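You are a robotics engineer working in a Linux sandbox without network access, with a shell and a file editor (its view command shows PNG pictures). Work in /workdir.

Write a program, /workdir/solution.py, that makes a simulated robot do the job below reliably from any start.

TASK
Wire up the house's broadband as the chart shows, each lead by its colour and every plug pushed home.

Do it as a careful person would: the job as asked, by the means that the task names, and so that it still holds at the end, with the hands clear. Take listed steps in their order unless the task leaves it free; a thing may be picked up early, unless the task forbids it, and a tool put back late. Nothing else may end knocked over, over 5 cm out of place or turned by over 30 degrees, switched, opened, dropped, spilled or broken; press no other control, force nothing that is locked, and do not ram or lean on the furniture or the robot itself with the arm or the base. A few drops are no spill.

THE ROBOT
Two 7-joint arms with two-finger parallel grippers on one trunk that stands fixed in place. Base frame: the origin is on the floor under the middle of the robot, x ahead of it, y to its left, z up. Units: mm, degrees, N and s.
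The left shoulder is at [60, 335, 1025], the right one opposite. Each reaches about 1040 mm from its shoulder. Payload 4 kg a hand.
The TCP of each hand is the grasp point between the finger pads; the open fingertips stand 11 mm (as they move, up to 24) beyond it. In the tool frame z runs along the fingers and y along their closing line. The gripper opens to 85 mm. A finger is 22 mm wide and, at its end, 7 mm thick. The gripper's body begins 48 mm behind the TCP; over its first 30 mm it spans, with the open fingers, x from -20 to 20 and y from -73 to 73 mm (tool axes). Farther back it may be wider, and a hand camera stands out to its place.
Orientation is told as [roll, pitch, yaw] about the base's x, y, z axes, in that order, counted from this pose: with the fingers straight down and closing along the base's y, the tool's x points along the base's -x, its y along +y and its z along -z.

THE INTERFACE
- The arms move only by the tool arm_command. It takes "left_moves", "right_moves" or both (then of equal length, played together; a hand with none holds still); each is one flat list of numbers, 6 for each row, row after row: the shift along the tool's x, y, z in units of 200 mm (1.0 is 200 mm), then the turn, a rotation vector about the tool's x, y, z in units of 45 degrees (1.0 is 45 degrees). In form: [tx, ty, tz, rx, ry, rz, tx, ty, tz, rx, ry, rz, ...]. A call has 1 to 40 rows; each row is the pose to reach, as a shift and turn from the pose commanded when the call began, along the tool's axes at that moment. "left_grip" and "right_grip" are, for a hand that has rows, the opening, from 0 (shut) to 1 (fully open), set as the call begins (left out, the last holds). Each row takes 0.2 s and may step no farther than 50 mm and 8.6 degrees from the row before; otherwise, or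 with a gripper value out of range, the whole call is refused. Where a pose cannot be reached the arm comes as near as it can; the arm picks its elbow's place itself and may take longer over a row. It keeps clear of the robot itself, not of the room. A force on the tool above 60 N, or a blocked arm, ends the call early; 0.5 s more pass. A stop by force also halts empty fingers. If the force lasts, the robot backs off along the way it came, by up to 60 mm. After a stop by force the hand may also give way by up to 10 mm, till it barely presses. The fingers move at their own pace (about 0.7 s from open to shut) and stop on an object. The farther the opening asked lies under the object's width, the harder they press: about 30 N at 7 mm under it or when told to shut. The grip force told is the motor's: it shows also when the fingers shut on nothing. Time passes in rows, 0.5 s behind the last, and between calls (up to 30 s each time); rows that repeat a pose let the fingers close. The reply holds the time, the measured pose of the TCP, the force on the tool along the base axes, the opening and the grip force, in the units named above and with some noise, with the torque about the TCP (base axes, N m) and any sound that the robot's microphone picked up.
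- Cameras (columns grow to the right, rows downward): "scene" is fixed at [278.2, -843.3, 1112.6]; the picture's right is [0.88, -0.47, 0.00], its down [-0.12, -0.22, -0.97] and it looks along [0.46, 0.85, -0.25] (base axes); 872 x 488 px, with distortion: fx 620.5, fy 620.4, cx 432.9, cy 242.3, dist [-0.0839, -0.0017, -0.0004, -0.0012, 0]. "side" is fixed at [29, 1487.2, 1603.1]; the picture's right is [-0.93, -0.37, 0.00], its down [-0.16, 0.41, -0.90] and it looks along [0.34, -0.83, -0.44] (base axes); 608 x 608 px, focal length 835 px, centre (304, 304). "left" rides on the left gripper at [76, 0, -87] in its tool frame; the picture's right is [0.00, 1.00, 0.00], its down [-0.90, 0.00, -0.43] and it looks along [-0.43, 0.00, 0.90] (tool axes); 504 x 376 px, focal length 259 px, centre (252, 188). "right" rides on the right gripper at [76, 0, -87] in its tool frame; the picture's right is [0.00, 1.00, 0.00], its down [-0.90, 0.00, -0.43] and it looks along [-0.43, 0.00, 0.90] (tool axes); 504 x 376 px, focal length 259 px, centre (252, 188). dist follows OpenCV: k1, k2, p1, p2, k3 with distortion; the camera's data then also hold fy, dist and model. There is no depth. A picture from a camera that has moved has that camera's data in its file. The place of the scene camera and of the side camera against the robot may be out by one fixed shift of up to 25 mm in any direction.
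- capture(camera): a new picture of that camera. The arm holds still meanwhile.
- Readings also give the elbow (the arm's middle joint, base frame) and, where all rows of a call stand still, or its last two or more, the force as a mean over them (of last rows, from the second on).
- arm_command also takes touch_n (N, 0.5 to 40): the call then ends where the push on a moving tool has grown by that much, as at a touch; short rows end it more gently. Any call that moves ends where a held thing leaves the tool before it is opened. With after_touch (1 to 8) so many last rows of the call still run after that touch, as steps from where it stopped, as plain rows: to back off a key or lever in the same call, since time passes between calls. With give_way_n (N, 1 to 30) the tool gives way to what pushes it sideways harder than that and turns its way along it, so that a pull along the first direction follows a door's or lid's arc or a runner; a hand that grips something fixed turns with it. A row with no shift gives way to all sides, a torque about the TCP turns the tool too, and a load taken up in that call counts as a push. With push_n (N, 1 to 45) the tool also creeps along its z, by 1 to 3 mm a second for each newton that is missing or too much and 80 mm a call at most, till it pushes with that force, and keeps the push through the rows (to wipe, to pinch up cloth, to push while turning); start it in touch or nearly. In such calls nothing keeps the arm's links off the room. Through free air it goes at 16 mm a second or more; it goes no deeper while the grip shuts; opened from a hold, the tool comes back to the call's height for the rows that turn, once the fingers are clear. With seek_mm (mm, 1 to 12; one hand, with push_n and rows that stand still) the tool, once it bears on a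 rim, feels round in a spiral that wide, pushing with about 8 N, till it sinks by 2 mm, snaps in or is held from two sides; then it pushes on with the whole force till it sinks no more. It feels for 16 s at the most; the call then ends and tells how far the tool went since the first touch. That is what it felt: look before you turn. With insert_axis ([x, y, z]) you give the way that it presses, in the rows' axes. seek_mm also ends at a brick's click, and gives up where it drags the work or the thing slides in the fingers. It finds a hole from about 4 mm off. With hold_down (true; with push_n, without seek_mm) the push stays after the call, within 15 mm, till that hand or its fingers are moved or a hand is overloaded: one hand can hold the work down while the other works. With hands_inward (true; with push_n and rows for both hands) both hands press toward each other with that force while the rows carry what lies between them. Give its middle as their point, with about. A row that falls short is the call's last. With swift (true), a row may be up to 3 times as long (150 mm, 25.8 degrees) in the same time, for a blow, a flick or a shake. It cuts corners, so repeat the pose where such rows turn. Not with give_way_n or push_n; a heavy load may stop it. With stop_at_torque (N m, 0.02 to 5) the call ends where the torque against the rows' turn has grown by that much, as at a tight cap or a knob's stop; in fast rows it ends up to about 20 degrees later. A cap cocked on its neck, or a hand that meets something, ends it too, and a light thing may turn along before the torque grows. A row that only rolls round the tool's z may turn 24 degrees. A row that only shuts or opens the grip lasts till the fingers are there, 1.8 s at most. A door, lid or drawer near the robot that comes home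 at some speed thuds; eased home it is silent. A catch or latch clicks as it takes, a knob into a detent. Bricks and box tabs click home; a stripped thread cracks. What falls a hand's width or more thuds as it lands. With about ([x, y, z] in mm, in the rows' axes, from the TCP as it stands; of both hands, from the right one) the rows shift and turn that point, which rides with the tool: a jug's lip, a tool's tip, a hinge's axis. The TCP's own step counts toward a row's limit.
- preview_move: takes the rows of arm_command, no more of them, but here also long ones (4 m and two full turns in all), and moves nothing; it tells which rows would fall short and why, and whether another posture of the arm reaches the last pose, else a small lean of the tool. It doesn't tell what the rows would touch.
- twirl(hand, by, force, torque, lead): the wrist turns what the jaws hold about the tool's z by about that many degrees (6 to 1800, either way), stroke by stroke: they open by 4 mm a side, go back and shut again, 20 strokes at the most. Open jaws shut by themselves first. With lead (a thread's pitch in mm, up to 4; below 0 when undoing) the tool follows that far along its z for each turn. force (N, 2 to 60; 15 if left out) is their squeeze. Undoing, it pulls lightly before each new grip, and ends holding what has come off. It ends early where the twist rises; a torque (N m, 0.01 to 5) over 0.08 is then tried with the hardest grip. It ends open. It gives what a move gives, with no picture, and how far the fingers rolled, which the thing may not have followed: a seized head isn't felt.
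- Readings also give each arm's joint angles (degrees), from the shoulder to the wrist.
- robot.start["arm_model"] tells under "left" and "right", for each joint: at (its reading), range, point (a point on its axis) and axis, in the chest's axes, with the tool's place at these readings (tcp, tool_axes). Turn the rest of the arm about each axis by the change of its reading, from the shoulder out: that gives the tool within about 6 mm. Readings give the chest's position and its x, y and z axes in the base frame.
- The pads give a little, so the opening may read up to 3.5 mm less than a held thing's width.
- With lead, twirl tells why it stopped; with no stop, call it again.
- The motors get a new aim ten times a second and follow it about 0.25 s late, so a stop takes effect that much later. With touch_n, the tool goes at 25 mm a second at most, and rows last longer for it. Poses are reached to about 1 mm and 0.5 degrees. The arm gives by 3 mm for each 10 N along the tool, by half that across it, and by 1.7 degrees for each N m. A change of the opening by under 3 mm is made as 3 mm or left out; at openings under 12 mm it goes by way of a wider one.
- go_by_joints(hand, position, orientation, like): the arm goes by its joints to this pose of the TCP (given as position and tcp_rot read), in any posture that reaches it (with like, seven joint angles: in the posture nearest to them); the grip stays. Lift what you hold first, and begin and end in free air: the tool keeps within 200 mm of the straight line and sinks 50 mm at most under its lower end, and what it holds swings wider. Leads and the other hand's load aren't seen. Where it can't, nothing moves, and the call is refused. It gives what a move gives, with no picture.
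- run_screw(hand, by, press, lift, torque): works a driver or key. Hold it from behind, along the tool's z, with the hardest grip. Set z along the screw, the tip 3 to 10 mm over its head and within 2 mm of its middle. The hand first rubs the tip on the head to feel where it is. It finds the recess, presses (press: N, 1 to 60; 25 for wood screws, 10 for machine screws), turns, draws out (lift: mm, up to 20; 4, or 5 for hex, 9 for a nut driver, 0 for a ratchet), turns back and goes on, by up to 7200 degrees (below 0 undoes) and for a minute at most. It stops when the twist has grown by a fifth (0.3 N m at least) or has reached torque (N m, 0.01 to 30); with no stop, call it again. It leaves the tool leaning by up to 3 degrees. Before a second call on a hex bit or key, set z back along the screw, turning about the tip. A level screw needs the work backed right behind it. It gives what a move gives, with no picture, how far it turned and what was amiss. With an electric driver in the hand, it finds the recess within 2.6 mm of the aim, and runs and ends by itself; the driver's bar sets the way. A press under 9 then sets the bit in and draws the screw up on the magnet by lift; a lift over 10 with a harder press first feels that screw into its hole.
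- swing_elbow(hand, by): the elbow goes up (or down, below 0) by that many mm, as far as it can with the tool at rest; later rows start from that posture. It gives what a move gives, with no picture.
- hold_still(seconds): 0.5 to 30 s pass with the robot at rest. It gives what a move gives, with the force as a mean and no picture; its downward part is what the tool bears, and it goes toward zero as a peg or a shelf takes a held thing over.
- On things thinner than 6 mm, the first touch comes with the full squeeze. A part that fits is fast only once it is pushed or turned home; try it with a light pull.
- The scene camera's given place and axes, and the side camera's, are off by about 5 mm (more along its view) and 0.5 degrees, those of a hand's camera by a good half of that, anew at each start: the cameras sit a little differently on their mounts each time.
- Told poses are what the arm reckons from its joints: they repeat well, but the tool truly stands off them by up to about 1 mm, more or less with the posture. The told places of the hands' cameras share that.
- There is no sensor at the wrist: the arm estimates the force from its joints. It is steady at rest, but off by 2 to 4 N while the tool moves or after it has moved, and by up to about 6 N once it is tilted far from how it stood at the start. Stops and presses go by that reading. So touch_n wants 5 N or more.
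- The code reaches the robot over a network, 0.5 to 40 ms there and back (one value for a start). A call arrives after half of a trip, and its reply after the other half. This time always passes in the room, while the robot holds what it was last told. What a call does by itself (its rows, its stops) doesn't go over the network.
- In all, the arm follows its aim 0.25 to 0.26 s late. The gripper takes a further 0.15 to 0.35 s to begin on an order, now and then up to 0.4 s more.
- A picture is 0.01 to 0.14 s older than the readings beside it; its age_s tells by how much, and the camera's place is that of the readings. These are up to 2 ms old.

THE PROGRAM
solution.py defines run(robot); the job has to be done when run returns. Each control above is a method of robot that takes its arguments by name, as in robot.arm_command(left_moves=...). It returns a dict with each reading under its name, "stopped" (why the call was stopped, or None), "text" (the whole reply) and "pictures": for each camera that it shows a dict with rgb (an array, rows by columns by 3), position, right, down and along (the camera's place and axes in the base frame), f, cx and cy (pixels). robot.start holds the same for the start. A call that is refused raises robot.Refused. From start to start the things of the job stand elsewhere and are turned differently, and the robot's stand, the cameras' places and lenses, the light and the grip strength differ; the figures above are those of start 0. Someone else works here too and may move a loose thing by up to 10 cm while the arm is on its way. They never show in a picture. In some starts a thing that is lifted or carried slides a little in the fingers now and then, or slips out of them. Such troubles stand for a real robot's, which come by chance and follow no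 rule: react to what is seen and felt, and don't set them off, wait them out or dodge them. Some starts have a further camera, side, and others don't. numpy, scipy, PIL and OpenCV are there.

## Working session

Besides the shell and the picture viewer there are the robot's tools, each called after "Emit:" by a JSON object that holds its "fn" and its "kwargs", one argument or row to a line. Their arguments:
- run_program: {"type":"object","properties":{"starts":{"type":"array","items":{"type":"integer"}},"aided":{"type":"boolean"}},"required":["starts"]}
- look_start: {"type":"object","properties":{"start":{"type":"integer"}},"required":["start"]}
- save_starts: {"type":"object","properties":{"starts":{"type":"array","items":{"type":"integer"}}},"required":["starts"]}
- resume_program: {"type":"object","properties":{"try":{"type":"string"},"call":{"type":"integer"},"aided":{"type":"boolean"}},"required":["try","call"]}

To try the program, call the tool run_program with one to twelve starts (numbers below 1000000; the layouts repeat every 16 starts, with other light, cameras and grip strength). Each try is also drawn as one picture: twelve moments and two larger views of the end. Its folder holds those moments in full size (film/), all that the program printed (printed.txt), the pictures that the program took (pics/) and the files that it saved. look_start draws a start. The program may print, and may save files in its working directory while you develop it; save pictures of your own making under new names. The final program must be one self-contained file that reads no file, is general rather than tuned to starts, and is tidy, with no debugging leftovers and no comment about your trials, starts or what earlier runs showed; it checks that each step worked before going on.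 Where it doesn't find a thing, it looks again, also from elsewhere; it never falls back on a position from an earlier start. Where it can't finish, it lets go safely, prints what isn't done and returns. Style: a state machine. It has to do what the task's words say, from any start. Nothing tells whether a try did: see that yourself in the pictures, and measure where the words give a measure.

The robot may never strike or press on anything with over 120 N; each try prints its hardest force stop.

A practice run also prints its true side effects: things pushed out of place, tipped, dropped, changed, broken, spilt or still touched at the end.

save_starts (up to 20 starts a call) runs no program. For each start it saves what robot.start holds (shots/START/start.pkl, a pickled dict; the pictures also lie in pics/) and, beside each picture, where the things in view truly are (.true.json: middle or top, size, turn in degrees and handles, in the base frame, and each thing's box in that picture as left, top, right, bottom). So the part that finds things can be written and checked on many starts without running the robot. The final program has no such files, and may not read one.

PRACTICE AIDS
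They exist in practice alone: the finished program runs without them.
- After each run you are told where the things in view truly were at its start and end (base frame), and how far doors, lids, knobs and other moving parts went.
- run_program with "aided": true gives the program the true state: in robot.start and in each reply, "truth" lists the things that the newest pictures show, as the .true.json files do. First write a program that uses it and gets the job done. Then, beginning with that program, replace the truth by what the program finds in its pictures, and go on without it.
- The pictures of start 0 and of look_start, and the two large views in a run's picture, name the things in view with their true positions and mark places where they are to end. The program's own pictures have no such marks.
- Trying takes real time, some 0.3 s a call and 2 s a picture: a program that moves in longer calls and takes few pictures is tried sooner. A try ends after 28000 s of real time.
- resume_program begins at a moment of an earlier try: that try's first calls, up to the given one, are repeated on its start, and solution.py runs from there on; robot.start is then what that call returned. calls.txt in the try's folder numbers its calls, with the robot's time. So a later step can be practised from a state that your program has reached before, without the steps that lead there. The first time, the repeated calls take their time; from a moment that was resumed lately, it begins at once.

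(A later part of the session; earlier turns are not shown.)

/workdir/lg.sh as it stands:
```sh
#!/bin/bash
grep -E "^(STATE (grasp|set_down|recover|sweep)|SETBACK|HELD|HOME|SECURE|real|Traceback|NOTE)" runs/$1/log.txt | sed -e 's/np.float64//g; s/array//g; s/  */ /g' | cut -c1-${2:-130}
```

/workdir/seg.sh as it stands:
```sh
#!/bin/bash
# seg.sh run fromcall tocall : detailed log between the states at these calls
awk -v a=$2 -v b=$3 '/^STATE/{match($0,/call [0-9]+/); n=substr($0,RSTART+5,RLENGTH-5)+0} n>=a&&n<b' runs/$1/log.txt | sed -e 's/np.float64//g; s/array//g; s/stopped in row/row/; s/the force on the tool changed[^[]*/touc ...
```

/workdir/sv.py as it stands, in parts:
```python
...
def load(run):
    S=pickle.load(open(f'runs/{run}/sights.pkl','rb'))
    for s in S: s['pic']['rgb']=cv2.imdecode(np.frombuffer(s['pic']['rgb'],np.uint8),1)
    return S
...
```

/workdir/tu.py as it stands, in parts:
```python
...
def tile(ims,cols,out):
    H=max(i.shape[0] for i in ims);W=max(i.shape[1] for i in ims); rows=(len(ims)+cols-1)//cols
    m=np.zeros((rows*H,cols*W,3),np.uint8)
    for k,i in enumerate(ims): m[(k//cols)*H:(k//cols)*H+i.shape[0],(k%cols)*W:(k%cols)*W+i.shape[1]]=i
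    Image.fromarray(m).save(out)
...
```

Emit:
{"fn": "run_program", "kwargs": {
  "starts": [57,73,89,65,64,70,74,51,50,53,59,63]
}}

```text
start 57: the program ran to its end; ended at 736 s after 457 calls; force stops 0; side effects: bb yellow a on the floor; bb yellow b on the floor; picture: runs/013_start57/film.png
truly, at the start (base frame, mm): yellow lead middle [566.0, 513.0, 744.0]; yellow plug middle [691.0, 517.0, 746.0], turned -101.0 degrees; yellow plug middle [679.0, 473.0, 747.0], turned -92.0 degrees; black lead middle [635.0, 422.0, 746.0]; black plug middle [747.0, 372.0, 746.0], turned -125.0 degrees; black plug middle [714.0, 330.0, 746.0], turned -127.0 degrees; blue lead middle [568.0, -463.0, 743.0]; blue plug middle [692.0, -450.0, 746.0], turned -98.0 degrees; blue plug middle [684.0, -507.0, 746.0], turned -98.0 degrees; green lead middle [680.0, -381.0, 743.0]; green plug middle [802.0, -359.0, 746.0], turned -94.0 degrees; green plug middle [799.0, -417.0, 746.0], turned -94.0 degrees
truly, at the end (base frame, mm): yellow lead middle [517.0, 53.0, 3.0]; yellow plug middle [640.0, -18.0, 6.0], turned -133.0 degrees; yellow plug middle [514.0, -77.0, 6.0], turned -157.0 degrees; black lead middle [550.0, 111.0, 762.0]; black plug middle [665.0, 145.0, 788.0], turned -90.0 degrees; black plug middle [665.0, 73.0, 788.0], turned -90.0 degrees; blue lead middle [557.0, -125.0, 767.0]; blue plug middle [666.0, -27.0, 788.0], turned -90.0 degrees; blue plug middle [666.0, -224.0, 788.0], turned -90.0 degrees; green lead middle [550.0, -115.0, 761.0]; green plug middle [666.0, -77.0, 788.0], turned -90.0 degrees; green plug middle [666.0, -152.0, 788.0], turned -90.0 degrees
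green: LAN 2 to DOWNSTAIRS
blue: LAN 1 to UPSTAIRS
yellow: LINE to WAN
black: POWER 12 V to ROUTER 12 V
find_cable (yellow): neither a plug nor its cable can be had
find_cable (yellow): neither a plug nor its cable can be had
find_cable (yellow): neither a plug nor its cable can be had
find_cable (yellow): neither a plug nor its cable can be had
find_cable (yellow): neither a plug nor its cable can be had
find_cable (yellow): neither a plug nor its cable can be had
not done: the yellow plug isn't home in LINE
not done: the yellow plug isn't home in WAN

start 73: the program ran to its end; ended at 807 s after 531 calls; force stops 0; side effects: none; picture: runs/013_start73/film.png
truly, at the start (base frame, mm): yellow lead middle [566.0, 513.0, 744.0]; yellow plug middle [691.0, 517.0, 746.0], turned -101.0 degrees; yellow plug middle [679.0, 473.0, 747.0], turned -92.0 degrees; black lead middle [635.0, 422.0, 746.0]; black plug middle [747.0, 372.0, 746.0], turned -125.0 degrees; black plug middle [714.0, 330.0, 746.0], turned -127.0 degrees; blue lead middle [568.0, -463.0, 743.0]; blue plug middle [692.0, -450.0, 746.0], turned -98.0 degrees; blue plug middle [684.0, -507.0, 746.0], turned -98.0 degrees; green lead middle [680.0, -381.0, 743.0]; green plug middle [802.0, -359.0, 746.0], turned -94.0 degrees; green plug middle [799.0, -417.0, 746.0], turned -94.0 degrees
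truly, at the end (base frame, mm): yellow lead middle [485.0, 65.0, 651.0]; yellow plug middle [486.0, 63.0, 451.0], turned -48.0 degrees; yellow plug middle [593.0, -5.0, 750.0], turned -24.0 degrees; black lead middle [551.0, 92.0, 760.0]; black plug middle [664.0, 145.0, 787.0], turned -89.0 degrees; black plug middle [664.0, 72.0, 787.0], turned -90.0 degrees; blue lead middle [557.0, -126.0, 766.0]; blue plug middle [666.0, -27.0, 788.0], turned -90.0 degrees; blue plug middle [666.0, -224.0, 788.0], turned -90.0 degrees; green lead middle [550.0, -117.0, 761.0]; green plug middle [666.0, -77.0, 788.0], turned -90.0 degrees; green plug middle [666.0, -152.0, 788.0], turned -90.0 degrees
green: LAN 2 to DOWNSTAIRS
blue: LAN 1 to UPSTAIRS
yellow: LINE to WAN
black: POWER 12 V to ROUTER 12 V
carry (yellow): the plug has slid in the fingers
release (yellow): the left hand stopped 25 mm off its aim
release (yellow): the left hand stopped 25 mm off its aim
not done: the yellow plug isn't home in LINE
not done: the yellow plug isn't home in WAN

start 89: the program ran to its end; ended at 809 s after 540 calls; force stops 2, the hardest at 91 N; side effects: none; picture: runs/013_start89/film.png
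truly, at the start (base frame, mm): yellow lead middle [566.0, 513.0, 744.0]; yellow plug middle [691.0, 517.0, 746.0], turned -101.0 degrees; yellow plug middle [679.0, 473.0, 747.0], turned -92.0 degrees; black lead middle [635.0, 422.0, 746.0]; black plug middle [747.0, 372.0, 746.0], turned -125.0 degrees; black plug middle [714.0, 330.0, 746.0], turned -127.0 degrees; blue lead middle [568.0, -463.0, 743.0]; blue plug middle [692.0, -450.0, 746.0], turned -98.0 degrees; blue plug middle [684.0, -507.0, 746.0], turned -98.0 degrees; green lead middle [680.0, -381.0, 743.0]; green plug middle [802.0, -359.0, 746.0], turned -94.0 degrees; green plug middle [799.0, -417.0, 746.0], turned -94.0 degrees
truly, at the end (base frame, mm): yellow lead middle [500.0, 159.0, 666.0]; yellow plug middle [499.0, 158.0, 469.0], turned 15.0 degrees; yellow plug middle [622.0, 209.0, 755.0], turned 35.0 degrees; black lead middle [551.0, 122.0, 761.0]; black plug middle [664.0, 144.0, 787.0], turned -89.0 degrees; black plug middle [665.0, 73.0, 788.0], turned -90.0 degrees; blue lead middle [563.0, -98.0, 787.0]; blue plug middle [665.0, -27.0, 788.0], turned -91.0 degrees; blue plug middle [666.0, -225.0, 788.0], turned -90.0 degrees; green lead middle [550.0, -114.0, 762.0]; green plug middle [666.0, -77.0, 789.0], turned -90.0 degrees; green plug middle [666.0, -152.0, 788.0], turned -90.0 degrees
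green: LAN 2 to DOWNSTAIRS
blue: LAN 1 to UPSTAIRS
yellow: LINE to WAN
black: POWER 12 V to ROUTER 12 V
carry (yellow): the plug has slid in the fingers
set_down (yellow): the left hand stopped 41 mm off its aim
recover (yellow): the left hand stopped 25 mm off its aim
set_down (yellow): the left hand stopped 18 mm off its aim
set_down (yellow): the left hand stopped 44 mm off its aim
set_down (yellow): the left hand stopped 41 mm off its aim
survey (yellow): the left hand stopped 192 mm off its aim
survey (yellow): the left hand stopped 203 mm off its aim
inspect (yellow): the left hand stopped 197 mm off its aim
grasp (yellow): the fingers shut to 13.2 mm, which isn't the plug's width
grasp (yellow): the fingers shut to 12.7 mm, which isn't the plug's width
not done: the yellow plug isn't home in LINE
not done: the yellow plug isn't home in WAN

start 65: the program ran to its end; ended at 472 s after 317 calls; force stops 0; side effects: none; picture: runs/013_start65/film.png
truly, at the start (base frame, mm): yellow lead middle [566.0, 484.0, 743.0]; yellow plug middle [687.0, 458.0, 746.0], turned -115.0 degrees; yellow plug middle [662.0, 406.0, 746.0], turned -115.0 degrees; black lead middle [677.0, 444.0, 749.0]; black plug middle [798.0, 447.0, 746.0], turned -103.0 degrees; black plug middle [785.0, 391.0, 746.0], turned -103.0 degrees; blue lead middle [733.0, -483.0, 743.0]; blue plug middle [821.0, -395.0, 746.0], turned -59.0 degrees; blue plug middle [851.0, -445.0, 746.0], turned -59.0 degrees; green lead middle [681.0, -355.0, 743.0]; green plug middle [779.0, -279.0, 746.0], turned -66.0 degrees; green plug middle [803.0, -333.0, 746.0], turned -66.0 degrees
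truly, at the end (base frame, mm): yellow lead middle [557.0, 173.0, 770.0]; yellow plug middle [667.0, 276.0, 788.0], turned -90.0 degrees; yellow plug middle [666.0, 73.0, 788.0], turned -90.0 degrees; black lead middle [551.0, 165.0, 762.0]; black plug middle [665.0, 195.0, 788.0], turned -90.0 degrees; black plug middle [665.0, 123.0, 787.0], turned -90.0 degrees; blue lead middle [557.0, -76.0, 767.0]; blue plug middle [666.0, 23.0, 788.0], turned -90.0 degrees; blue plug middle [666.0, -174.0, 788.0], turned -90.0 degrees; green lead middle [550.0, -66.0, 761.0]; green plug middle [666.0, -27.0, 788.0], turned -90.0 degrees; green plug middle [666.0, -102.0, 788.0], turned -90.0 degrees
green: LAN 2 to DOWNSTAIRS
blue: LAN 1 to UPSTAIRS
yellow: LINE to WAN
black: POWER 12 V to ROUTER 12 V
all plugs are home

start 64: the program ran to its end; ended at 430 s after 302 calls; force stops 0; side effects: none; picture: runs/013_start64/film.png
truly, at the start (base frame, mm): yellow lead middle [571.0, 458.0, 760.0]; yellow plug middle [680.0, 505.0, 748.0], turned -157.0 degrees; yellow plug middle [694.0, 447.0, 749.0], turned -5.0 degrees; black lead middle [642.0, 387.0, 743.0]; black plug middle [765.0, 380.0, 746.0], turned -106.0 degrees; black plug middle [747.0, 325.0, 746.0], turned -107.0 degrees; blue lead middle [729.0, -376.0, 743.0]; blue plug middle [853.0, -372.0, 746.0], turned -102.0 degrees; blue plug middle [841.0, -429.0, 746.0], turned -102.0 degrees; green lead middle [513.0, -255.0, 742.0]; green plug middle [633.0, -226.0, 746.0], turned -90.0 degrees; green plug middle [633.0, -284.0, 746.0], turned -90.0 degrees
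truly, at the end (base frame, mm): yellow lead middle [558.0, 124.0, 767.0]; yellow plug middle [666.0, 226.0, 788.0], turned -90.0 degrees; yellow plug middle [666.0, 23.0, 788.0], turned -90.0 degrees; black lead middle [550.0, 108.0, 761.0]; black plug middle [665.0, 145.0, 788.0], turned -90.0 degrees; black plug middle [665.0, 73.0, 788.0], turned -90.0 degrees; blue lead middle [557.0, -125.0, 767.0]; blue plug middle [666.0, -27.0, 788.0], turned -90.0 degrees; blue plug middle [666.0, -224.0, 788.0], turned -90.0 degrees; green lead middle [550.0, -114.0, 761.0]; green plug middle [666.0, -77.0, 788.0], turned -90.0 degrees; green plug middle [666.0, -152.0, 788.0], turned -90.0 degrees
green: LAN 2 to DOWNSTAIRS
blue: LAN 1 to UPSTAIRS
yellow: LINE to WAN
black: POWER 12 V to ROUTER 12 V
all plugs are home

start 70: the program ran to its end; ended at 546 s after 381 calls; force stops 0; side effects: none; picture: runs/013_start70/film.png
truly, at the start (base frame, mm): yellow lead middle [795.0, 222.0, 783.0]; yellow plug middle [864.0, 309.0, 746.0], turned -56.0 degrees; yellow plug middle [897.0, 261.0, 746.0], turned -56.0 degrees; black lead middle [570.0, 372.0, 743.0]; black plug middle [684.0, 325.0, 746.0], turned -126.0 degrees; black plug middle [649.0, 278.0, 746.0], turned -126.0 degrees; blue lead middle [754.0, -445.0, 743.0]; blue plug middle [863.0, -384.0, 746.0], turned -74.0 degrees; blue plug middle [878.0, -440.0, 746.0], turned -74.0 degrees; green lead middle [611.0, -417.0, 744.0]; green plug middle [730.0, -380.0, 746.0], turned -86.0 degrees; green plug middle [733.0, -437.0, 747.0], turned -87.0 degrees
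truly, at the end (base frame, mm): yellow lead middle [558.0, 68.0, 801.0]; yellow plug middle [666.0, 176.0, 788.0], turned -90.0 degrees; yellow plug middle [666.0, -27.0, 788.0], turned -90.0 degrees; black lead middle [550.0, 58.0, 760.0]; black plug middle [665.0, 95.0, 788.0], turned -90.0 degrees; black plug middle [665.0, 23.0, 787.0], turned -90.0 degrees; blue lead middle [557.0, -176.0, 767.0]; blue plug middle [666.0, -77.0, 788.0], turned -90.0 degrees; blue plug middle [666.0, -274.0, 788.0], turned -90.0 degrees; green lead middle [550.0, -164.0, 761.0]; green plug middle [666.0, -127.0, 788.0], turned -90.0 degrees; green plug middle [666.0, -202.0, 788.0], turned -90.0 degrees
green: LAN 2 to DOWNSTAIRS
blue: LAN 1 to UPSTAIRS
yellow: LINE to WAN
black: POWER 12 V to ROUTER 12 V
insert (black): the plug doesn't snap home
insert (black): the plug doesn't snap home
all plugs are home

start 74: the program ran to its end; ended at 485 s after 336 calls; force stops 0; side effects: none; picture: runs/013_start74/film.png
truly, at the start (base frame, mm): yellow lead middle [555.0, 425.0, 743.0]; yellow plug middle [630.0, 524.0, 746.0], turned -51.0 degrees; yellow plug middle [667.0, 479.0, 746.0], turned -51.0 degrees; black lead middle [668.0, 365.0, 743.0]; black plug middle [779.0, 417.0, 746.0], turned -79.0 degrees; black plug middle [790.0, 360.0, 746.0], turned -79.0 degrees; blue lead middle [517.0, -319.0, 742.0]; blue plug middle [640.0, -302.0, 746.0], turned -96.0 degrees; blue plug middle [634.0, -360.0, 746.0], turned -96.0 degrees; green lead middle [756.0, -251.0, 753.0]; green plug middle [882.0, -250.0, 746.0], turned -114.0 degrees; green plug middle [858.0, -303.0, 746.0], turned -114.0 degrees
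truly, at the end (base frame, mm): yellow lead middle [559.0, 174.0, 764.0]; yellow plug middle [667.0, 276.0, 788.0], turned -90.0 degrees; yellow plug middle [666.0, 73.0, 788.0], turned -90.0 degrees; black lead middle [549.0, 158.0, 763.0]; black plug middle [665.0, 195.0, 788.0], turned -90.0 degrees; black plug middle [664.0, 123.0, 787.0], turned -89.0 degrees; blue lead middle [558.0, -76.0, 764.0]; blue plug middle [666.0, 23.0, 788.0], turned -90.0 degrees; blue plug middle [666.0, -174.0, 788.0], turned -90.0 degrees; green lead middle [551.0, -82.0, 775.0]; green plug middle [666.0, -27.0, 788.0], turned -90.0 degrees; green plug middle [666.0, -102.0, 788.0], turned -90.0 degrees
green: LAN 2 to DOWNSTAIRS
blue: LAN 1 to UPSTAIRS
yellow: LINE to WAN
black: POWER 12 V to ROUTER 12 V
carry (yellow): the plug has slid in the fingers
carry (green): the plug has slid in the fingers
all plugs are home

start 51: the program ran to its end; ended at 445 s after 315 calls; force stops 0; side effects: none; picture: runs/013_start51/film.png
truly, at the start (base frame, mm): yellow lead middle [747.0, 454.0, 743.0]; yellow plug middle [871.0, 442.0, 746.0], turned -109.0 degrees; yellow plug middle [852.0, 387.0, 746.0], turned -109.0 degrees; black lead middle [629.0, 364.0, 743.0]; black plug middle [751.0, 374.0, 746.0], turned -99.0 degrees; black plug middle [742.0, 317.0, 746.0], turned -99.0 degrees; blue lead middle [733.0, -404.0, 743.0]; blue plug middle [847.0, -345.0, 746.0], turned -99.0 degrees; blue plug middle [838.0, -402.0, 746.0], turned -99.0 degrees; green lead middle [566.0, -364.0, 743.0]; green plug middle [685.0, -329.0, 746.0], turned -87.0 degrees; green plug middle [688.0, -387.0, 746.0], turned -87.0 degrees
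truly, at the end (base frame, mm): yellow lead middle [558.0, 124.0, 767.0]; yellow plug middle [667.0, 226.0, 788.0], turned -90.0 degrees; yellow plug middle [666.0, 23.0, 788.0], turned -90.0 degrees; black lead middle [550.0, 107.0, 761.0]; black plug middle [665.0, 145.0, 788.0], turned -90.0 degrees; black plug middle [665.0, 73.0, 788.0], turned -90.0 degrees; blue lead middle [576.0, -119.0, 774.0]; blue plug middle [666.0, -224.0, 788.0], turned -90.0 degrees; blue plug middle [666.0, -27.0, 788.0], turned -90.0 degrees; green lead middle [550.0, -113.0, 760.0]; green plug middle [666.0, -77.0, 788.0], turned -90.0 degrees; green plug middle [666.0, -152.0, 788.0], turned -90.0 degrees
green: LAN 2 to DOWNSTAIRS
blue: LAN 1 to UPSTAIRS
yellow: LINE to WAN
black: POWER 12 V to ROUTER 12 V
carry (blue): the plug has slid in the fingers
all plugs are home

start 50: the program ran to its end; ended at 410 s after 292 calls; force stops 0; side effects: none; picture: runs/013_start50/film.png
truly, at the start (base frame, mm): yellow lead middle [606.0, 356.0, 743.0]; yellow plug middle [715.0, 417.0, 746.0], turned -74.0 degrees; yellow plug middle [731.0, 361.0, 746.0], turned -74.0 degrees; black lead middle [661.0, 206.0, 743.0]; black plug middle [747.0, 294.0, 746.0], turned -58.0 degrees; black plug middle [778.0, 245.0, 746.0], turned -58.0 degrees; blue lead middle [742.0, -617.0, 743.0]; blue plug middle [826.0, -525.0, 746.0], turned -56.0 degrees; blue plug middle [858.0, -574.0, 746.0], turned -56.0 degrees; green lead middle [593.0, -478.0, 743.0]; green plug middle [712.0, -443.0, 746.0], turned -87.0 degrees; green plug middle [714.0, -501.0, 746.0], turned -88.0 degrees
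truly, at the end (base frame, mm): yellow lead middle [558.0, 23.0, 767.0]; yellow plug middle [667.0, 126.0, 788.0], turned -90.0 degrees; yellow plug middle [666.0, -77.0, 788.0], turned -90.0 degrees; black lead middle [550.0, 7.0, 761.0]; black plug middle [665.0, 45.0, 788.0], turned -90.0 degrees; black plug middle [665.0, -27.0, 788.0], turned -90.0 degrees; blue lead middle [557.0, -226.0, 767.0]; blue plug middle [666.0, -127.0, 788.0], turned -90.0 degrees; blue plug middle [666.0, -324.0, 788.0], turned -90.0 degrees; green lead middle [550.0, -214.0, 761.0]; green plug middle [666.0, -177.0, 788.0], turned -90.0 degrees; green plug middle [666.0, -252.0, 788.0], turned -90.0 degrees
green: LAN 2 to DOWNSTAIRS
blue: LAN 1 to UPSTAIRS
yellow: LINE to WAN
black: POWER 12 V to ROUTER 12 V
all plugs are home

start 53: the program ran to its end; ended at 807 s after 535 calls; force stops 0; side effects: none; picture: runs/013_start53/film.png
truly, at the start (base frame, mm): yellow lead middle [750.0, 396.0, 743.0]; yellow plug middle [831.0, 490.0, 746.0], turned -54.0 degrees; yellow plug middle [865.0, 443.0, 746.0], turned -54.0 degrees; black lead middle [609.0, 375.0, 744.0]; black plug middle [731.0, 381.0, 747.0], turned -101.0 degrees; black plug middle [721.0, 325.0, 746.0], turned -101.0 degrees; blue lead middle [739.0, -490.0, 743.0]; blue plug middle [859.0, -458.0, 746.0], turned -88.0 degrees; blue plug middle [861.0, -516.0, 746.0], turned -88.0 degrees; green lead middle [586.0, -364.0, 743.0]; green plug middle [699.0, -312.0, 746.0], turned -79.0 degrees; green plug middle [710.0, -369.0, 746.0], turned -79.0 degrees
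truly, at the end (base frame, mm): yellow lead middle [557.0, 124.0, 767.0]; yellow plug middle [667.0, 225.0, 788.0], turned -90.0 degrees; yellow plug middle [666.0, 23.0, 788.0], turned -91.0 degrees; black lead middle [531.0, 87.0, 747.0]; black plug middle [632.0, 140.0, 747.0], turned -91.0 degrees; black plug middle [659.0, 72.0, 782.0], turned -89.0 degrees; blue lead middle [557.0, -126.0, 767.0]; blue plug middle [666.0, -27.0, 788.0], turned -90.0 degrees; blue plug middle [666.0, -224.0, 788.0], turned -90.0 degrees; green lead middle [550.0, -114.0, 761.0]; green plug middle [666.0, -77.0, 788.0], turned -90.0 degrees; green plug middle [666.0, -152.0, 788.0], turned -90.0 degrees
green: LAN 2 to DOWNSTAIRS
blue: LAN 1 to UPSTAIRS
yellow: LINE to WAN
black: POWER 12 V to ROUTER 12 V
insert (black): the plug doesn't snap home
inspect (black): the plug is no longer where it was seen
inspect (black): the plug is no longer where it was seen
inspect (black): the plug is no longer where it was seen
inspect (black): the plug is no longer where it was seen
inspect (black): the plug is no longer where it was seen
inspect (black): the plug is no longer where it was seen
inspect (black): the plug is no longer where it was seen
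inspect (black): the plug is no longer where it was seen
inspect (black): the plug is no longer where it was seen
inspect (black): the plug is no longer where it was seen
inspect (black): the plug is no longer where it was seen
inspect (black): the plug is no longer where it was seen
inspect (black): the plug is no longer where it was seen
not done: the black plug isn't home in POWER 12 V
not done: the black plug isn't home in ROUTER 12 V

start 59: the program ran to its end; ended at 411 s after 294 calls; force stops 0; side effects: none; picture: runs/013_start59/film.png
truly, at the start (base frame, mm): yellow lead middle [644.0, 341.0, 743.0]; yellow plug middle [751.0, 405.0, 746.0], turned -72.0 degrees; yellow plug middle [768.0, 350.0, 746.0], turned -72.0 degrees; black lead middle [724.0, 300.0, 743.0]; black plug middle [849.0, 311.0, 746.0], turned -125.0 degrees; black plug middle [816.0, 263.0, 746.0], turned -125.0 degrees; blue lead middle [779.0, -522.0, 743.0]; blue plug middle [881.0, -446.0, 746.0], turned -74.0 degrees; blue plug middle [897.0, -502.0, 746.0], turned -74.0 degrees; green lead middle [605.0, -442.0, 743.0]; green plug middle [729.0, -439.0, 746.0], turned -102.0 degrees; green plug middle [717.0, -495.0, 746.0], turned -102.0 degrees
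truly, at the end (base frame, mm): yellow lead middle [558.0, 23.0, 766.0]; yellow plug middle [666.0, 126.0, 788.0], turned -90.0 degrees; yellow plug middle [666.0, -77.0, 788.0], turned -90.0 degrees; black lead middle [567.0, -38.0, 766.0]; black plug middle [665.0, 45.0, 788.0], turned -90.0 degrees; black plug middle [665.0, -27.0, 788.0], turned -90.0 degrees; blue lead middle [558.0, -232.0, 767.0]; blue plug middle [666.0, -127.0, 788.0], turned -90.0 degrees; blue plug middle [666.0, -324.0, 788.0], turned -90.0 degrees; green lead middle [550.0, -214.0, 761.0]; green plug middle [666.0, -177.0, 788.0], turned -90.0 degrees; green plug middle [666.0, -252.0, 788.0], turned -90.0 degrees
green: LAN 2 to DOWNSTAIRS
blue: LAN 1 to UPSTAIRS
yellow: LINE to WAN
black: POWER 12 V to ROUTER 12 V
all plugs are home

start 63: the program ran to its end; ended at 461 s after 334 calls; force stops 0; side effects: none; picture: runs/013_start63/film.png
truly, at the start (base frame, mm): yellow lead middle [650.0, 473.0, 743.0]; yellow plug middle [775.0, 472.0, 746.0], turned -104.0 degrees; yellow plug middle [761.0, 416.0, 746.0], turned -104.0 degrees; black lead middle [627.0, 364.0, 743.0]; black plug middle [750.0, 369.0, 746.0], turned -101.0 degrees; black plug middle [738.0, 312.0, 746.0], turned -101.0 degrees; blue lead middle [747.0, -411.0, 743.0]; blue plug middle [867.0, -381.0, 746.0], turned -89.0 degrees; blue plug middle [868.0, -439.0, 746.0], turned -89.0 degrees; green lead middle [505.0, -241.0, 741.0]; green plug middle [626.0, -213.0, 746.0], turned -90.0 degrees; green plug middle [625.0, -271.0, 746.0], turned -90.0 degrees
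truly, at the end (base frame, mm): yellow lead middle [558.0, 124.0, 767.0]; yellow plug middle [667.0, 226.0, 788.0], turned -90.0 degrees; yellow plug middle [666.0, 23.0, 788.0], turned -90.0 degrees; black lead middle [550.0, 107.0, 761.0]; black plug middle [665.0, 145.0, 788.0], turned -90.0 degrees; black plug middle [665.0, 73.0, 788.0], turned -90.0 degrees; blue lead middle [557.0, -126.0, 767.0]; blue plug middle [666.0, -27.0, 788.0], turned -90.0 degrees; blue plug middle [666.0, -224.0, 788.0], turned -90.0 degrees; green lead middle [550.0, -114.0, 761.0]; green plug middle [666.0, -77.0, 788.0], turned -90.0 degrees; green plug middle [666.0, -152.0, 788.0], turned -90.0 degrees
green: LAN 2 to DOWNSTAIRS
blue: LAN 1 to UPSTAIRS
yellow: LINE to WAN
black: POWER 12 V to ROUTER 12 V
carry (black): the plug has slid in the fingers
carry (green): the plug has slid in the fingers
all plugs are home
```

```bash
cd /workdir && cp -r src src_013
for s in 57 73 89; do echo == $s; ./lg.sh 013_start$s 120 | grep -vE "green|blue|SECURE|STATE recover" | head -40; done; python3 sv.py 013_start57 view/a.png 4 0.75 raw 13 14 17 18 19 20 21 22 23 24 25 26
```

```text
== 57
STATE grasp (call 37) black s2 [713.1 330. 745.4] y-37 p0 r-0 hold0 hp-18 sw0 l0 t70
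HELD black [-0.3 0.5 -0.2] -0.9 0.97
HOME black short -0.6 [ 9.3 0.7 -0.4]
STATE grasp (call 59) black s1 [740.1 307.6 745.4] y23 p-0 r-0 hold1 hp-4 sw0 l-12 t101
STATE set_down (call 62) t106
STATE grasp (call 74) black s1 [636.2 206.2 745.4] y19 p0 r-0 hold0 hp-18 sw0 l0 t125
HELD black [-0.3 0.4 -0.2] -2.3 0.98
HOME black short -1.4 [11.5 2.1 0.2]
SETBACK neither a plug nor its cable can be had
SETBACK neither a plug nor its cable can be had
SETBACK neither a plug nor its cable can be had
SETBACK neither a plug nor its cable can be had
SETBACK neither a plug nor its cable can be had
SETBACK neither a plug nor its cable can be had
real 1363.0666935443878
== 73
STATE grasp (call 37) black s2 [713.4 331.3 746.9] y-37 p1 r-8 hold0 hp-18 sw0 l0 t69
HELD black [-1.5 1.8 -1.1] -9.0 0.9
HOME black short -0.6 [14.6 1.6 0.5]
STATE grasp (call 64) black s1 [740.4 310. 747.1] y24 p-1 r0 hold1 hp-14 sw0 l-17 t104
HELD black [-1.7 1.5 -1.2] -5.7 0.93
HOME black short 0.4 [10.3 1.4 0.4]
STATE grasp (call 87) yellow s3 [568.6 171.2 758. ] y11 p-8 r-3 hold2 hp-18 sw-0 l0 t134
HELD yellow [5.5 1.7 4. ] 17.5 0.91
SETBACK the plug has slid in the fingers
STATE set_down (call 92) t143
STATE grasp (call 116) yellow s3 [634.2 246.6 745.6] y20 p-0 r0 hold0 hp-18 sw0 l0 t180
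STATE set_down (call 119) t185
STATE grasp (call 143) yellow s3 [590.8 -18.3 746.7] y-29 p5 r1 hold0 hp-14 sw0 l0 t225
STATE set_down (call 146) t230
STATE grasp (call 170) yellow s3 [627.7 212.7 749.2] y25 p9 r0 hold0 hp-10 sw-0 l0 t270
STATE set_down (call 173) t275
SETBACK the left hand stopped 25 mm off its aim
STATE grasp (call 200) yellow s3 [592.7 -11.3 749. ] y-26 p10 r0 hold0 hp-10 sw0 l0 t316
STATE set_down (call 204) t322
STATE grasp (call 229) yellow s3 [631.8 204.3 748.9] y22 p10 r-2 hold0 hp-10 sw-0 l0 t362
STATE set_down (call 232) t367
STATE grasp (call 257) yellow s3 [589.5 -28.6 747.4] y-34 p7 r1 hold0 hp-10 sw0 l0 t404
STATE set_down (call 261) t411
STATE grasp (call 285) yellow s3 [628.8 213.3 747.5] y25 p8 r0 hold0 hp-10 sw0 l0 t448
STATE set_down (call 288) t453
SETBACK the left hand stopped 25 mm off its aim
STATE grasp (call 315) yellow s3 [592.5 -12.1 747.9] y-25 p9 r1 hold0 hp-10 sw0 l0 t495
STATE set_down (call 318) t500
STATE grasp (call 442) yellow s3 [633.6 204.7 747.4] y22 p9 r0 hold1 hp-10 sw-0 l0 t667
STATE set_down (call 446) t673
STATE grasp (call 470) yellow s3 [584.6 -14.5 751.3] y-30 p11 r-1 hold0 hp-10 sw0 l0 t707
STATE set_down (call 473) t712
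STATE grasp (call 497) yellow s3 [630.1 213.3 749. ] y25 p10 r-1 hold0 hp-10 sw0 l0 t749
STATE set_down (call 500) t753
STATE grasp (call 525) yellow s3 [593.7 -5. 748.2] y-24 p9 r-0 hold0 hp-10 sw0 l0 t796
STATE set_down (call 528) t801
NOTE cap
real 1761.7603228092194
== 89
STATE grasp (call 37) black s2 [713.2 329.4 745.7] y-37 p0 r-0 hold0 hp-18 sw0 l0 t68
HELD black [-0.3 -0.4 -0.2] -2.2 0.96
HOME black short -1.3 [11.5 -0. -0.8]
STATE grasp (call 60) black s1 [740.6 308.7 745.7] y24 p-0 r-0 hold1 hp-14 sw-12 l-12 t97
HELD black [-1.5 -0.6 -1.1] -3.5 0.96
HOME black short 0.2 [14.8 0.7 1.4]
STATE grasp (call 84) yellow s3 [568.5 167.2 757.7] y12 p-8 r-6 hold2 hp-18 sw0 l0 t126
HELD yellow [ 5.2 -0.8 3.9] 15.6 0.95
SETBACK the plug has slid in the fingers
STATE set_down (call 89) t134
STATE grasp (call 113) yellow s3 [637.6 238.8 745.7] y17 p-0 r0 hold0 hp-18 sw0 l0 t171
STATE set_down (call 116) t176
STATE grasp (call 141) yellow s3 [639.1 -54.7 745.7] y-26 p-0 r-0 hold0 hp-18 sw0 l0 t215
STATE set_down (call 144) t221
STATE grasp (call 168) yellow s3 [598.3 -76.9 745.7] y-36 p-0 r-0 hold0 hp-18 sw0 l0 t257
STATE set_down (call 171) t262
STATE grasp (call 197) yellow s3 [588. -10.9 747.1] y-34 p5 r2 hold0 hp-14 sw0 l0 t302
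STATE set_down (call 200) t308
STATE grasp (call 225) yellow s3 [624.2 -96.2 745.7] y-41 p-0 r-0 hold0 hp-18 sw0 l0 t348
STATE set_down (call 228) t353
STATE grasp (call 252) yellow s3 [580.4 -28.1 747.7] y-35 p6 r4 hold0 hp-14 sw0 l0 t387
STATE set_down (call 255) t392
SETBACK the left hand stopped 41 mm off its aim
SETBACK the left hand stopped 25 mm off its aim
STATE grasp (call 280) yellow s3 [641.9 -77.2 745.7] y-36 p-0 r-0 hold0 hp-18 sw0 l0 t427
STATE set_down (call 285) t433
SETBACK the left hand stopped 18 mm off its aim
STATE grasp (call 309) yellow s3 [581.7 -35.5 747.5] y-41 p6 r6 hold0 hp-14 sw0 l0 t468
STATE set_down (call 312) t472
SETBACK the left hand stopped 44 mm off its aim
STATE grasp (call 432) yellow s3 [636.1 -93.4 745.7] y-39 p-0 r-0 hold5 hp-23 sw-24 l0 t636
STATE set_down (call 435) t642
SETBACK the left hand stopped 41 mm off its aim
SETBACK the left hand stopped 192 mm off its aim
SETBACK the left hand stopped 203 mm off its aim
STATE grasp (call 464) yellow s3 [540. 22.9 748.4] y-46 p2 r-5 hold0 hp-18 sw0 l0 t690
STATE set_down (call 469) t696
SETBACK the left hand stopped 197 mm off its aim
STATE grasp (call 511) yellow s3 [649.9 227.5 745.5] y30 p0 r0 hold5 hp-10 sw0 l0 t762
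SETBACK the fingers shut to 13.2 mm, which isn't the plug's width
```

View /workdir/view/a.png

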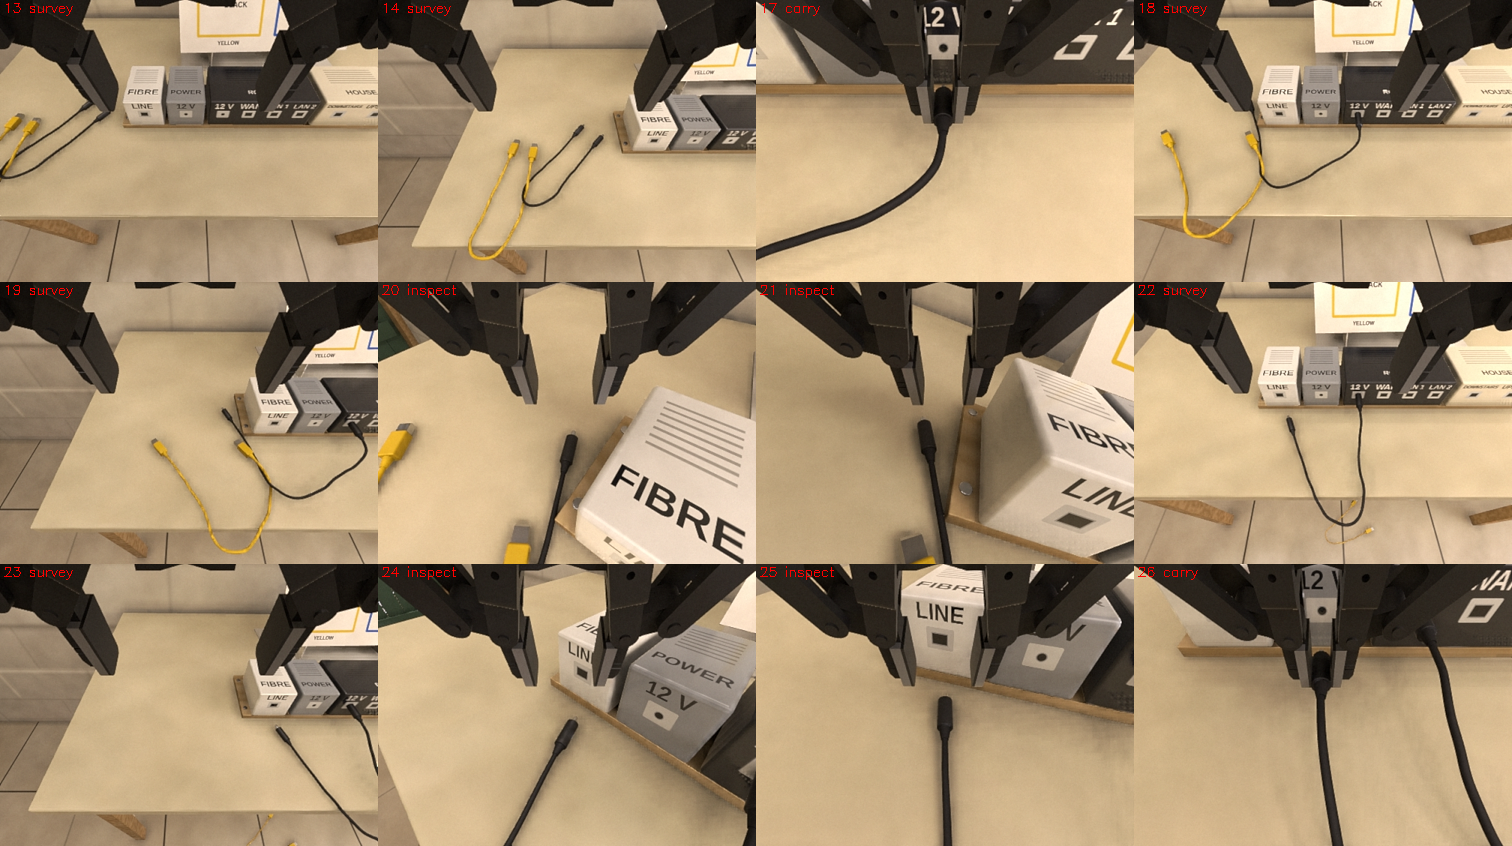

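```bash
cd /workdir && python3 - <<'EOF'
from sv import *
ims=[]
for run,i,box in (('013_start57',14,(110,150,330,360)),('013_start57',19,(180,150,400,370)),('013_start73',14,(110,150,330,360))):
    S=load(run); im=S[i]['pic']['rgb'][::-1,::-1]; l,t,r,b=box
    ims.append(cv2.resize(im[t:t+210,l:r],None,fx=3.2,fy=3.2,interpolation=cv2.INTER_CUBIC))
import glob
from PIL import Image
print(glob.glob('shots/9/pics/*.png'))
tile(ims[:2],2,'view/a.png')
EOF
python3 -c "
from PIL import Image
import glob
for f in glob.glob('/workdir/shots/9/pics/*.png'): print(f, Image.open(f).size)
"; ./seg.sh 013_start57 37 47 170; ./seg.sh 013_start57 59 70 170
```

```text
['shots/9/pics/000_scene.png', 'shots/9/pics/000_left.png', 'shots/9/pics/000_right.png', 'shots/9/pics/000_side.png']
/workdir/shots/9/pics/000_scene.png (872, 488)
/workdir/shots/9/pics/000_left.png (504, 376)
/workdir/shots/9/pics/000_right.png (504, 376)
/workdir/shots/9/pics/000_side.png (608, 608)
STATE grasp (call 37) black s2 [713.1 330. 745.4] y-37 p0 r-0 hold0 hp-18 sw0 l0 t70
 [72.1] l n1 [706.5 334.2 811.3] y-37.4 p-18.1 l0.4 F[-1. 0.9 1.2] w36.4 
 [74.6] l n10 [706.3 334.9 765.3] y-37.5 p-18.0 l-0.2 F[-1. 0.3 2.7] w36.4 {'touch_n': 6} 
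 [76.2] l n2 [706.2 334.9 766.5] y-37.5 p-18.0 l-0.2 F[-1.1 0.1 1.9] w12.8 
STATE carry (call 40) t76
 [81.5] l n24 [622.9 72.6 796.3] y0.2 p-10.1 l0.1 F[-1.8 0.1 1.7] w12.8 
 fit[17] black [628.6 73.2 774.6] y0.2 p7.0 r0.0 q0.97 None
HELD black [-0.3 0.5 -0.2] -0.9 0.97
STATE insert (call 42) t82
 [82.8] l n3 [640.5 72.9 808.7] y0.1 p-17.6 l-0.1 F[-1.8 -0.6 0.2] w12.8 
 [83.6] l n1 [640.3 73.3 807.6] y0.1 p-18.3 l-0.1 F[-1.9 -0.7 -0.9] w12.8 
 [85.1] l n5 [647.9 72.8 807.2] y0.1 p-17.7 l0.1 F[-13.7 2.6 3.8] w12.8 
INS black 0 0 short 7.5 12
 [85.9] l n1 [651.3 72.5 807.6] y-0.0 p-17.9 l0.0 F[-12.1 0.9 4.3] w12.8 
INS black 0 0 short 4.1 10
 [86.6] l n1 [655.6 72.7 807.7] y-0.0 p-17.9 l0.0 F[-10.3 0.7 3.2] w12.8 ['heard: snap']
INS black 0 0 short -0.2 8
 [87.8] l n3 [656. 72.6 808. ] y0.1 p-17.3 l0.2 F[-20.8 3.4 6.2] w12.8 
HOME black short -0.6 [ 9.3 0.7 -0.4]
STATE grasp (call 59) black s1 [740.1 307.6 745.4] y23 p-0 r-0 hold1 hp-4 sw0 l-12 t101
 [102.3] l n4 [735.6 310.2 813.2] y22.7 p-4.1 l-11.8 F[ 0.3 0. -0.3] w25.7 
 [104.9] l n10 [735.8 311.6 768.1] y22.5 p-4.1 l-12.2 F[ 0.6 -0.5 1.6] w25.7 {'touch_n': 6} 
 [106.5] l n2 [735.9 311.5 768.3] y22.5 p-4.1 l-12.2 F[ 0.7 -0.6 1.8] w12.8 
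STATE set_down (call 62) t106
 [110.4] l n17 [628.3 201. 798.5] y-0.1 p-4.1 l0.0 F[-0.8 0.7 1.9] w12.8 
 [112.6] l n8 [628.7 200.9 768.7] y-0.0 p-4.0 l0.0 F[-0.3 0.8 2.9] w12.8 {'touch_n': 6} 
STATE release (call 64) t113
 [114.1] l n2 [628.7 201. 768.8] y-0.0 p-4.0 l0.0 F[-0.5 0.7 3. ] w26.4 ['heard: thud, thud, thud']
 [115.3] l n3 [626.7 201.3 794.2] y0.0 p-4.1 l0.1 F[ 0.3 1.1 -1.6] w26.4 
STATE survey (call 66) t115
 [117.2] l n7 [508.3 142.1 999. ] y0.0 p-8.1 l0.1 F[1. 0.7 1.1] w85.2 
 fit[22] black [635.7 206.3 745.6] y18.8 p1.2 r2.5 q0.82 None
 [120.0] l n8 [ 520.2 400.4 1018.6] y-0.2 p-14.9 l-0.6 F[-1.3 -0.4 -0.3] w85.2 
 fit[23] black [635.6 208.2 745.2] y18.6 p0.0 r5.3 q0.79 None
 fit[23] black [676.6 26. 746.1] y350.0 p-2.9 r-2.5 q0.40 None
 fit[23] black [483.5 153.9 745.7] y198.2 p-1.9 r-7.5 q0.34 None
 fit[23] black [554.2 57.4 745.3] y173.7 p0.1 r0.1 q0.59 None
```

View /workdir/view/a.png

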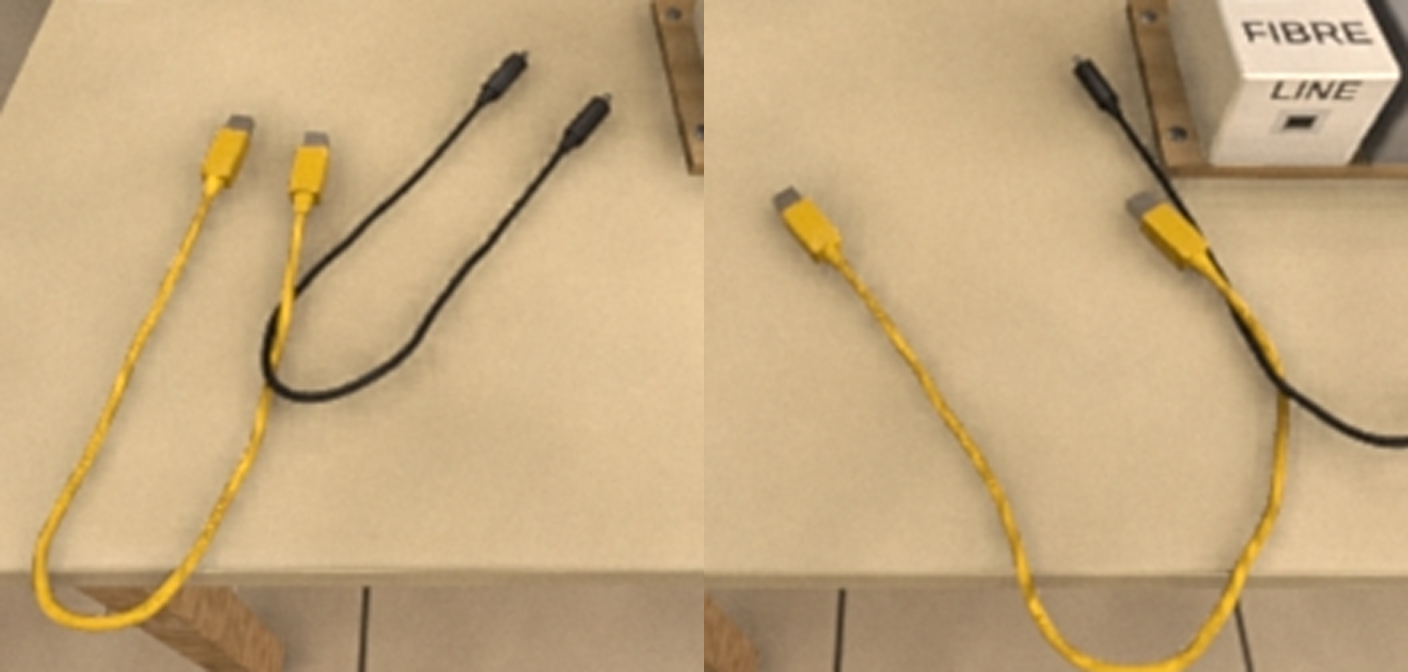

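```bash
cd /workdir
grep -nE "stopped in row|blocked" runs/013_start89/log.txt | grep -v "force on the tool changed" | sed -e 's/  */ /g' | cut -c1-330; ./seg.sh 013_start89 252 266 200;  ./seg.sh 013_start89 432 464 200 | grep -v fit | head -30
```

```text
797: [652.2] l n6 [550.5 -14.2 893. ] y-5.2 p-24.1 l-8.6 F[ 16.7 -8.5 -14.9] w40.5 j[ 81 74 101 99 -90 79 -156] stopped in row 4 (left hand): the force on the tool passed its limit at 87 N (the readings 
803: [659.3] l n6 [559.8 -28.5 897.3] y-9.0 p-25.2 l-14.1 F[ 4.9 -7.2 -7.4] w77.6 j[ 79 72 98 100 -95 80 -150] stopped in row 3 (left hand): the force on the tool passed its limit at 91 N (the readings 
STATE grasp (call 252) yellow s3 [580.4 -28.1 747.7] y-35 p6 r4 hold0 hp-14 sw0 l0 t387
 [388.1] l n1 [574.7 -24.6 815.1] y-35.0 p-13.9 l0.4 F[ 1.4 -0.1 -2.8] w36.0 
 [390.6] l n10 [574.5 -24.2 768.6] y-35.5 p-14.0 l-0.2 F[-1. -0.3 -0.6] w36.0 {'touch_n': 6} 
 [392.2] l n2 [574.4 -24.2 768.6] y-35.5 p-14.0 l-0.2 F[-1. -0.4 -0.6] w13.2 
STATE set_down (call 255) t392
 [394.9] l n13 [615.2 -79.5 835.2] y-6.2 p-18.6 l-0.2 F[-0.4 0.4 -3.7] w12.7 
SETBACK the left hand stopped 41 mm off its aim
STATE recover (call 256) t395
 [396.2] l n2 [615.4 -79.4 835.7] y-5.7 p-18.6 l-0.2 F[ 0.2 0.7 -3.7] w25.6 
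 [396.9] l n2 [614.7 -79. 849.4] y-6.2 p-18.5 l-0.2 F[-0.9 0.2 -2.2] w25.6 
SETBACK the left hand stopped 25 mm off its aim
STATE recover (call 258) t397
 [398.2] l n2 [615. -79. 850.8] y-6.2 p-18.5 l-0.2 F[-0.9 0. -2.3] w33.6 
 [399.1] l n2 [613.5 -79.7 863.5] y-6.2 p-18.6 l-0.2 F[ 0. -0.2 0.6] w33.6 
STATE survey (call 260) t399
 [401.2] l n8 [509.7 140.5 998.8] y-0.3 p-8.1 l-0.3 F[-0.2 -1.4 -0.7] w85.3 
 fit[88] yellow [641.8 -76.8 745.9] y323.1 p-0.0 r-5.9 q0.81 None
 fit[88] yellow [490.5 47.2 745.7] y137.9 p-0.0 r2.8 q0.41 None
 [403.9] l n8 [ 519.1 400. 1021.3] y0.4 p-14.8 l0.3 F[ 0.8 -2.5 -1.3] w85.3 
 fit[89] yellow [469.6 183.9 747.3] y98.1 p-8.9 r-1.6 q0.34 None
 [406.6] l n8 [735.2 400.3 909.3] y-0.0 p-28.1 l0.0 F[-1.7 -1.1 -2.6] w85.3 
 [408.8] l n5 [604. 486.4 921.4] y24.9 p-20.0 l0.0 F[ 0.1 0.7 -1.6] w85.3 
 [412.3] l n12 [558.7 366.4 932.3] y-50.2 p-10.1 l0.4 F[-0.3 1.1 -2.9] w85.3 
 fit[92] yellow [497.1 45.1 747.7] y286.3 p9.9 r0.3 q0.30 None
 fit[92] yellow [491.4 65.6 748.5] y107.1 p-7.8 r-13.7 q0.32 None
 [414.7] l n7 [568.9 155.8 932. ] y-39.7 p-11.5 l-0.4 F[-0.4 -0.6 -1.3] w85.3 
 fit[93] yellow [491. 51.4 747.4] y127.7 p-1.9 r21.6 q0.36 None
 fit[93] yellow [592.8 -45. 747.8] y315.7 p8.8 r4.1 q0.33 None
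 [418.7] l n13 [559.2 204.9 932.2] y36.7 p-10.6 l-0.4 F[ 0.3 0.2 -1. ] w85.3 
 [421.8] l n7 [528.5 0.1 937.2] y0.2 p-5.0 l-0.1 F[-0.6 0.6 -0.1] w85.3 
 fit[95] yellow [641.8 -76.6 746.4] y325.1 p-0.0 r9.0 q0.85 None
 fit[95] yellow [491.5 45.1 745.8] y140.2 p-0.3 r-12.1 q0.38 None
STATE grasp (call 432) yellow s3 [636.1 -93.4 745.7] y-39 p-0 r-0 hold5 hp-23 sw-24 l0 t636
 [637.9] l n3 [588.3 -48.8 811.2] y-63.2 p-22.9 l0.0 F[-1.7 0.3 -1.5] w22.0 
 [640.2] l n9 [588.4 -50.4 766.5] y-63.2 p-22.7 l0.0 F[-0.1 -1.1 -0.7] w22.0 {'touch_n': 6} 
 [641.7] l n2 [588.4 -50.3 766.6] y-63.2 p-22.7 l0.0 F[ 0.1 -0.9 -1. ] w3.6 
STATE set_down (call 435) t642
 [648.2] l n17 [533.4 -12.2 836.7] y-2.0 p-23.5 l-0.4 F[ 4.8 -0.5 -2.6] w3.6 {'touch_n': 9} row 16 (left hand): touch
SETBACK the left hand stopped 41 mm off its aim
STATE recover (call 436) t648
 [649.9] l n2 [534.4 -13.1 837. ] y-2.0 p-24.0 l-0.5 F[ 5.7 -1.9 -3.1] w26.5 
 [650.8] l n2 [538.7 -13.4 869.1] y-2.4 p-23.9 l-0.5 F[ 14.8 -6.1 -10.7] w26.0 
STATE survey (call 438) t651
 [652.2] l n6 [550.5 -14.2 893. ] y-5.2 p-24.1 l-8.6 F[ 16.7 -8.5 -14.9] w40.5 row 4 (left hand): the force on the tool passed its limit at 87 N (the readings 
SETBACK the left hand stopped 192 mm off its aim
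STATE recover (call 439) t652
 [654.9] l n2 [552.6 -17.9 886.6] y-5.8 p-24.8 l-9.5 F[ 2.2 -4.2 -4.9] w48.4 
 [655.6] l n1 [552.6 -17.9 886.6] y-5.8 p-24.8 l-9.5 F[ 2.3 -4.2 -4.9] w48.4 
STATE survey (call 441) t656
 [659.3] l n6 [559.8 -28.5 897.3] y-9.0 p-25.2 l-14.1 F[ 4.9 -7.2 -7.4] w77.6 row 3 (left hand): the force on the tool passed its limit at 91 N (the readings 
SETBACK the left hand stopped 203 mm off its aim
STATE recover (call 442) t659
 [660.2] l n2 [560.8 -29.4 896.7] y-8.7 p-25.1 l-13.7 F[ 3.1 -4.7 -7.3] w77.6 
 [660.9] l n1 [560.8 -29.4 896.6] y-8.7 p-25.1 l-13.7 F[ 3.1 -4.6 -7.1] w77.6 
STATE survey (call 444) t661
 [664.8] l n7 [ 506.9 141.1 1004.2] y0.5 p-7.9 l0.7 F[-0.5 0.4 -2.4] w85.3 
 [667.5] l n8 [ 519.1 400.4 1019.4] y-0.2 p-15.0 l-0.3 F[-0.3 -0.2 -1.4] w85.3 
 [670.2] l n8 [733.5 400.9 907.7] y0.4 p-28.0 l0.4 F[-0.8 -0.3 0.1] w85.3 
 [672.3] l n5 [604.7 486.5 922. ] y24.9 p-20.2 l-0.2 F[-1.7 -0.2 -0.1] w85.3 
 [675.7] l n12 [558.4 367. 933.2] y-50.1 p-10.0 l-0.3 F[ 2.2 -0.2 -0.8] w85.3 
 [678.3] l n7 [567.8 154.8 930. ] y-39.8 p-11.5 l0.3 F[-1.2 0.4 -0.4] w85.3 
 [682.4] l n13 [559.3 205.6 932.2] y36.5 p-10.1 l-0.5 F[ 0.2 1.1 -0.7] w85.3 
```

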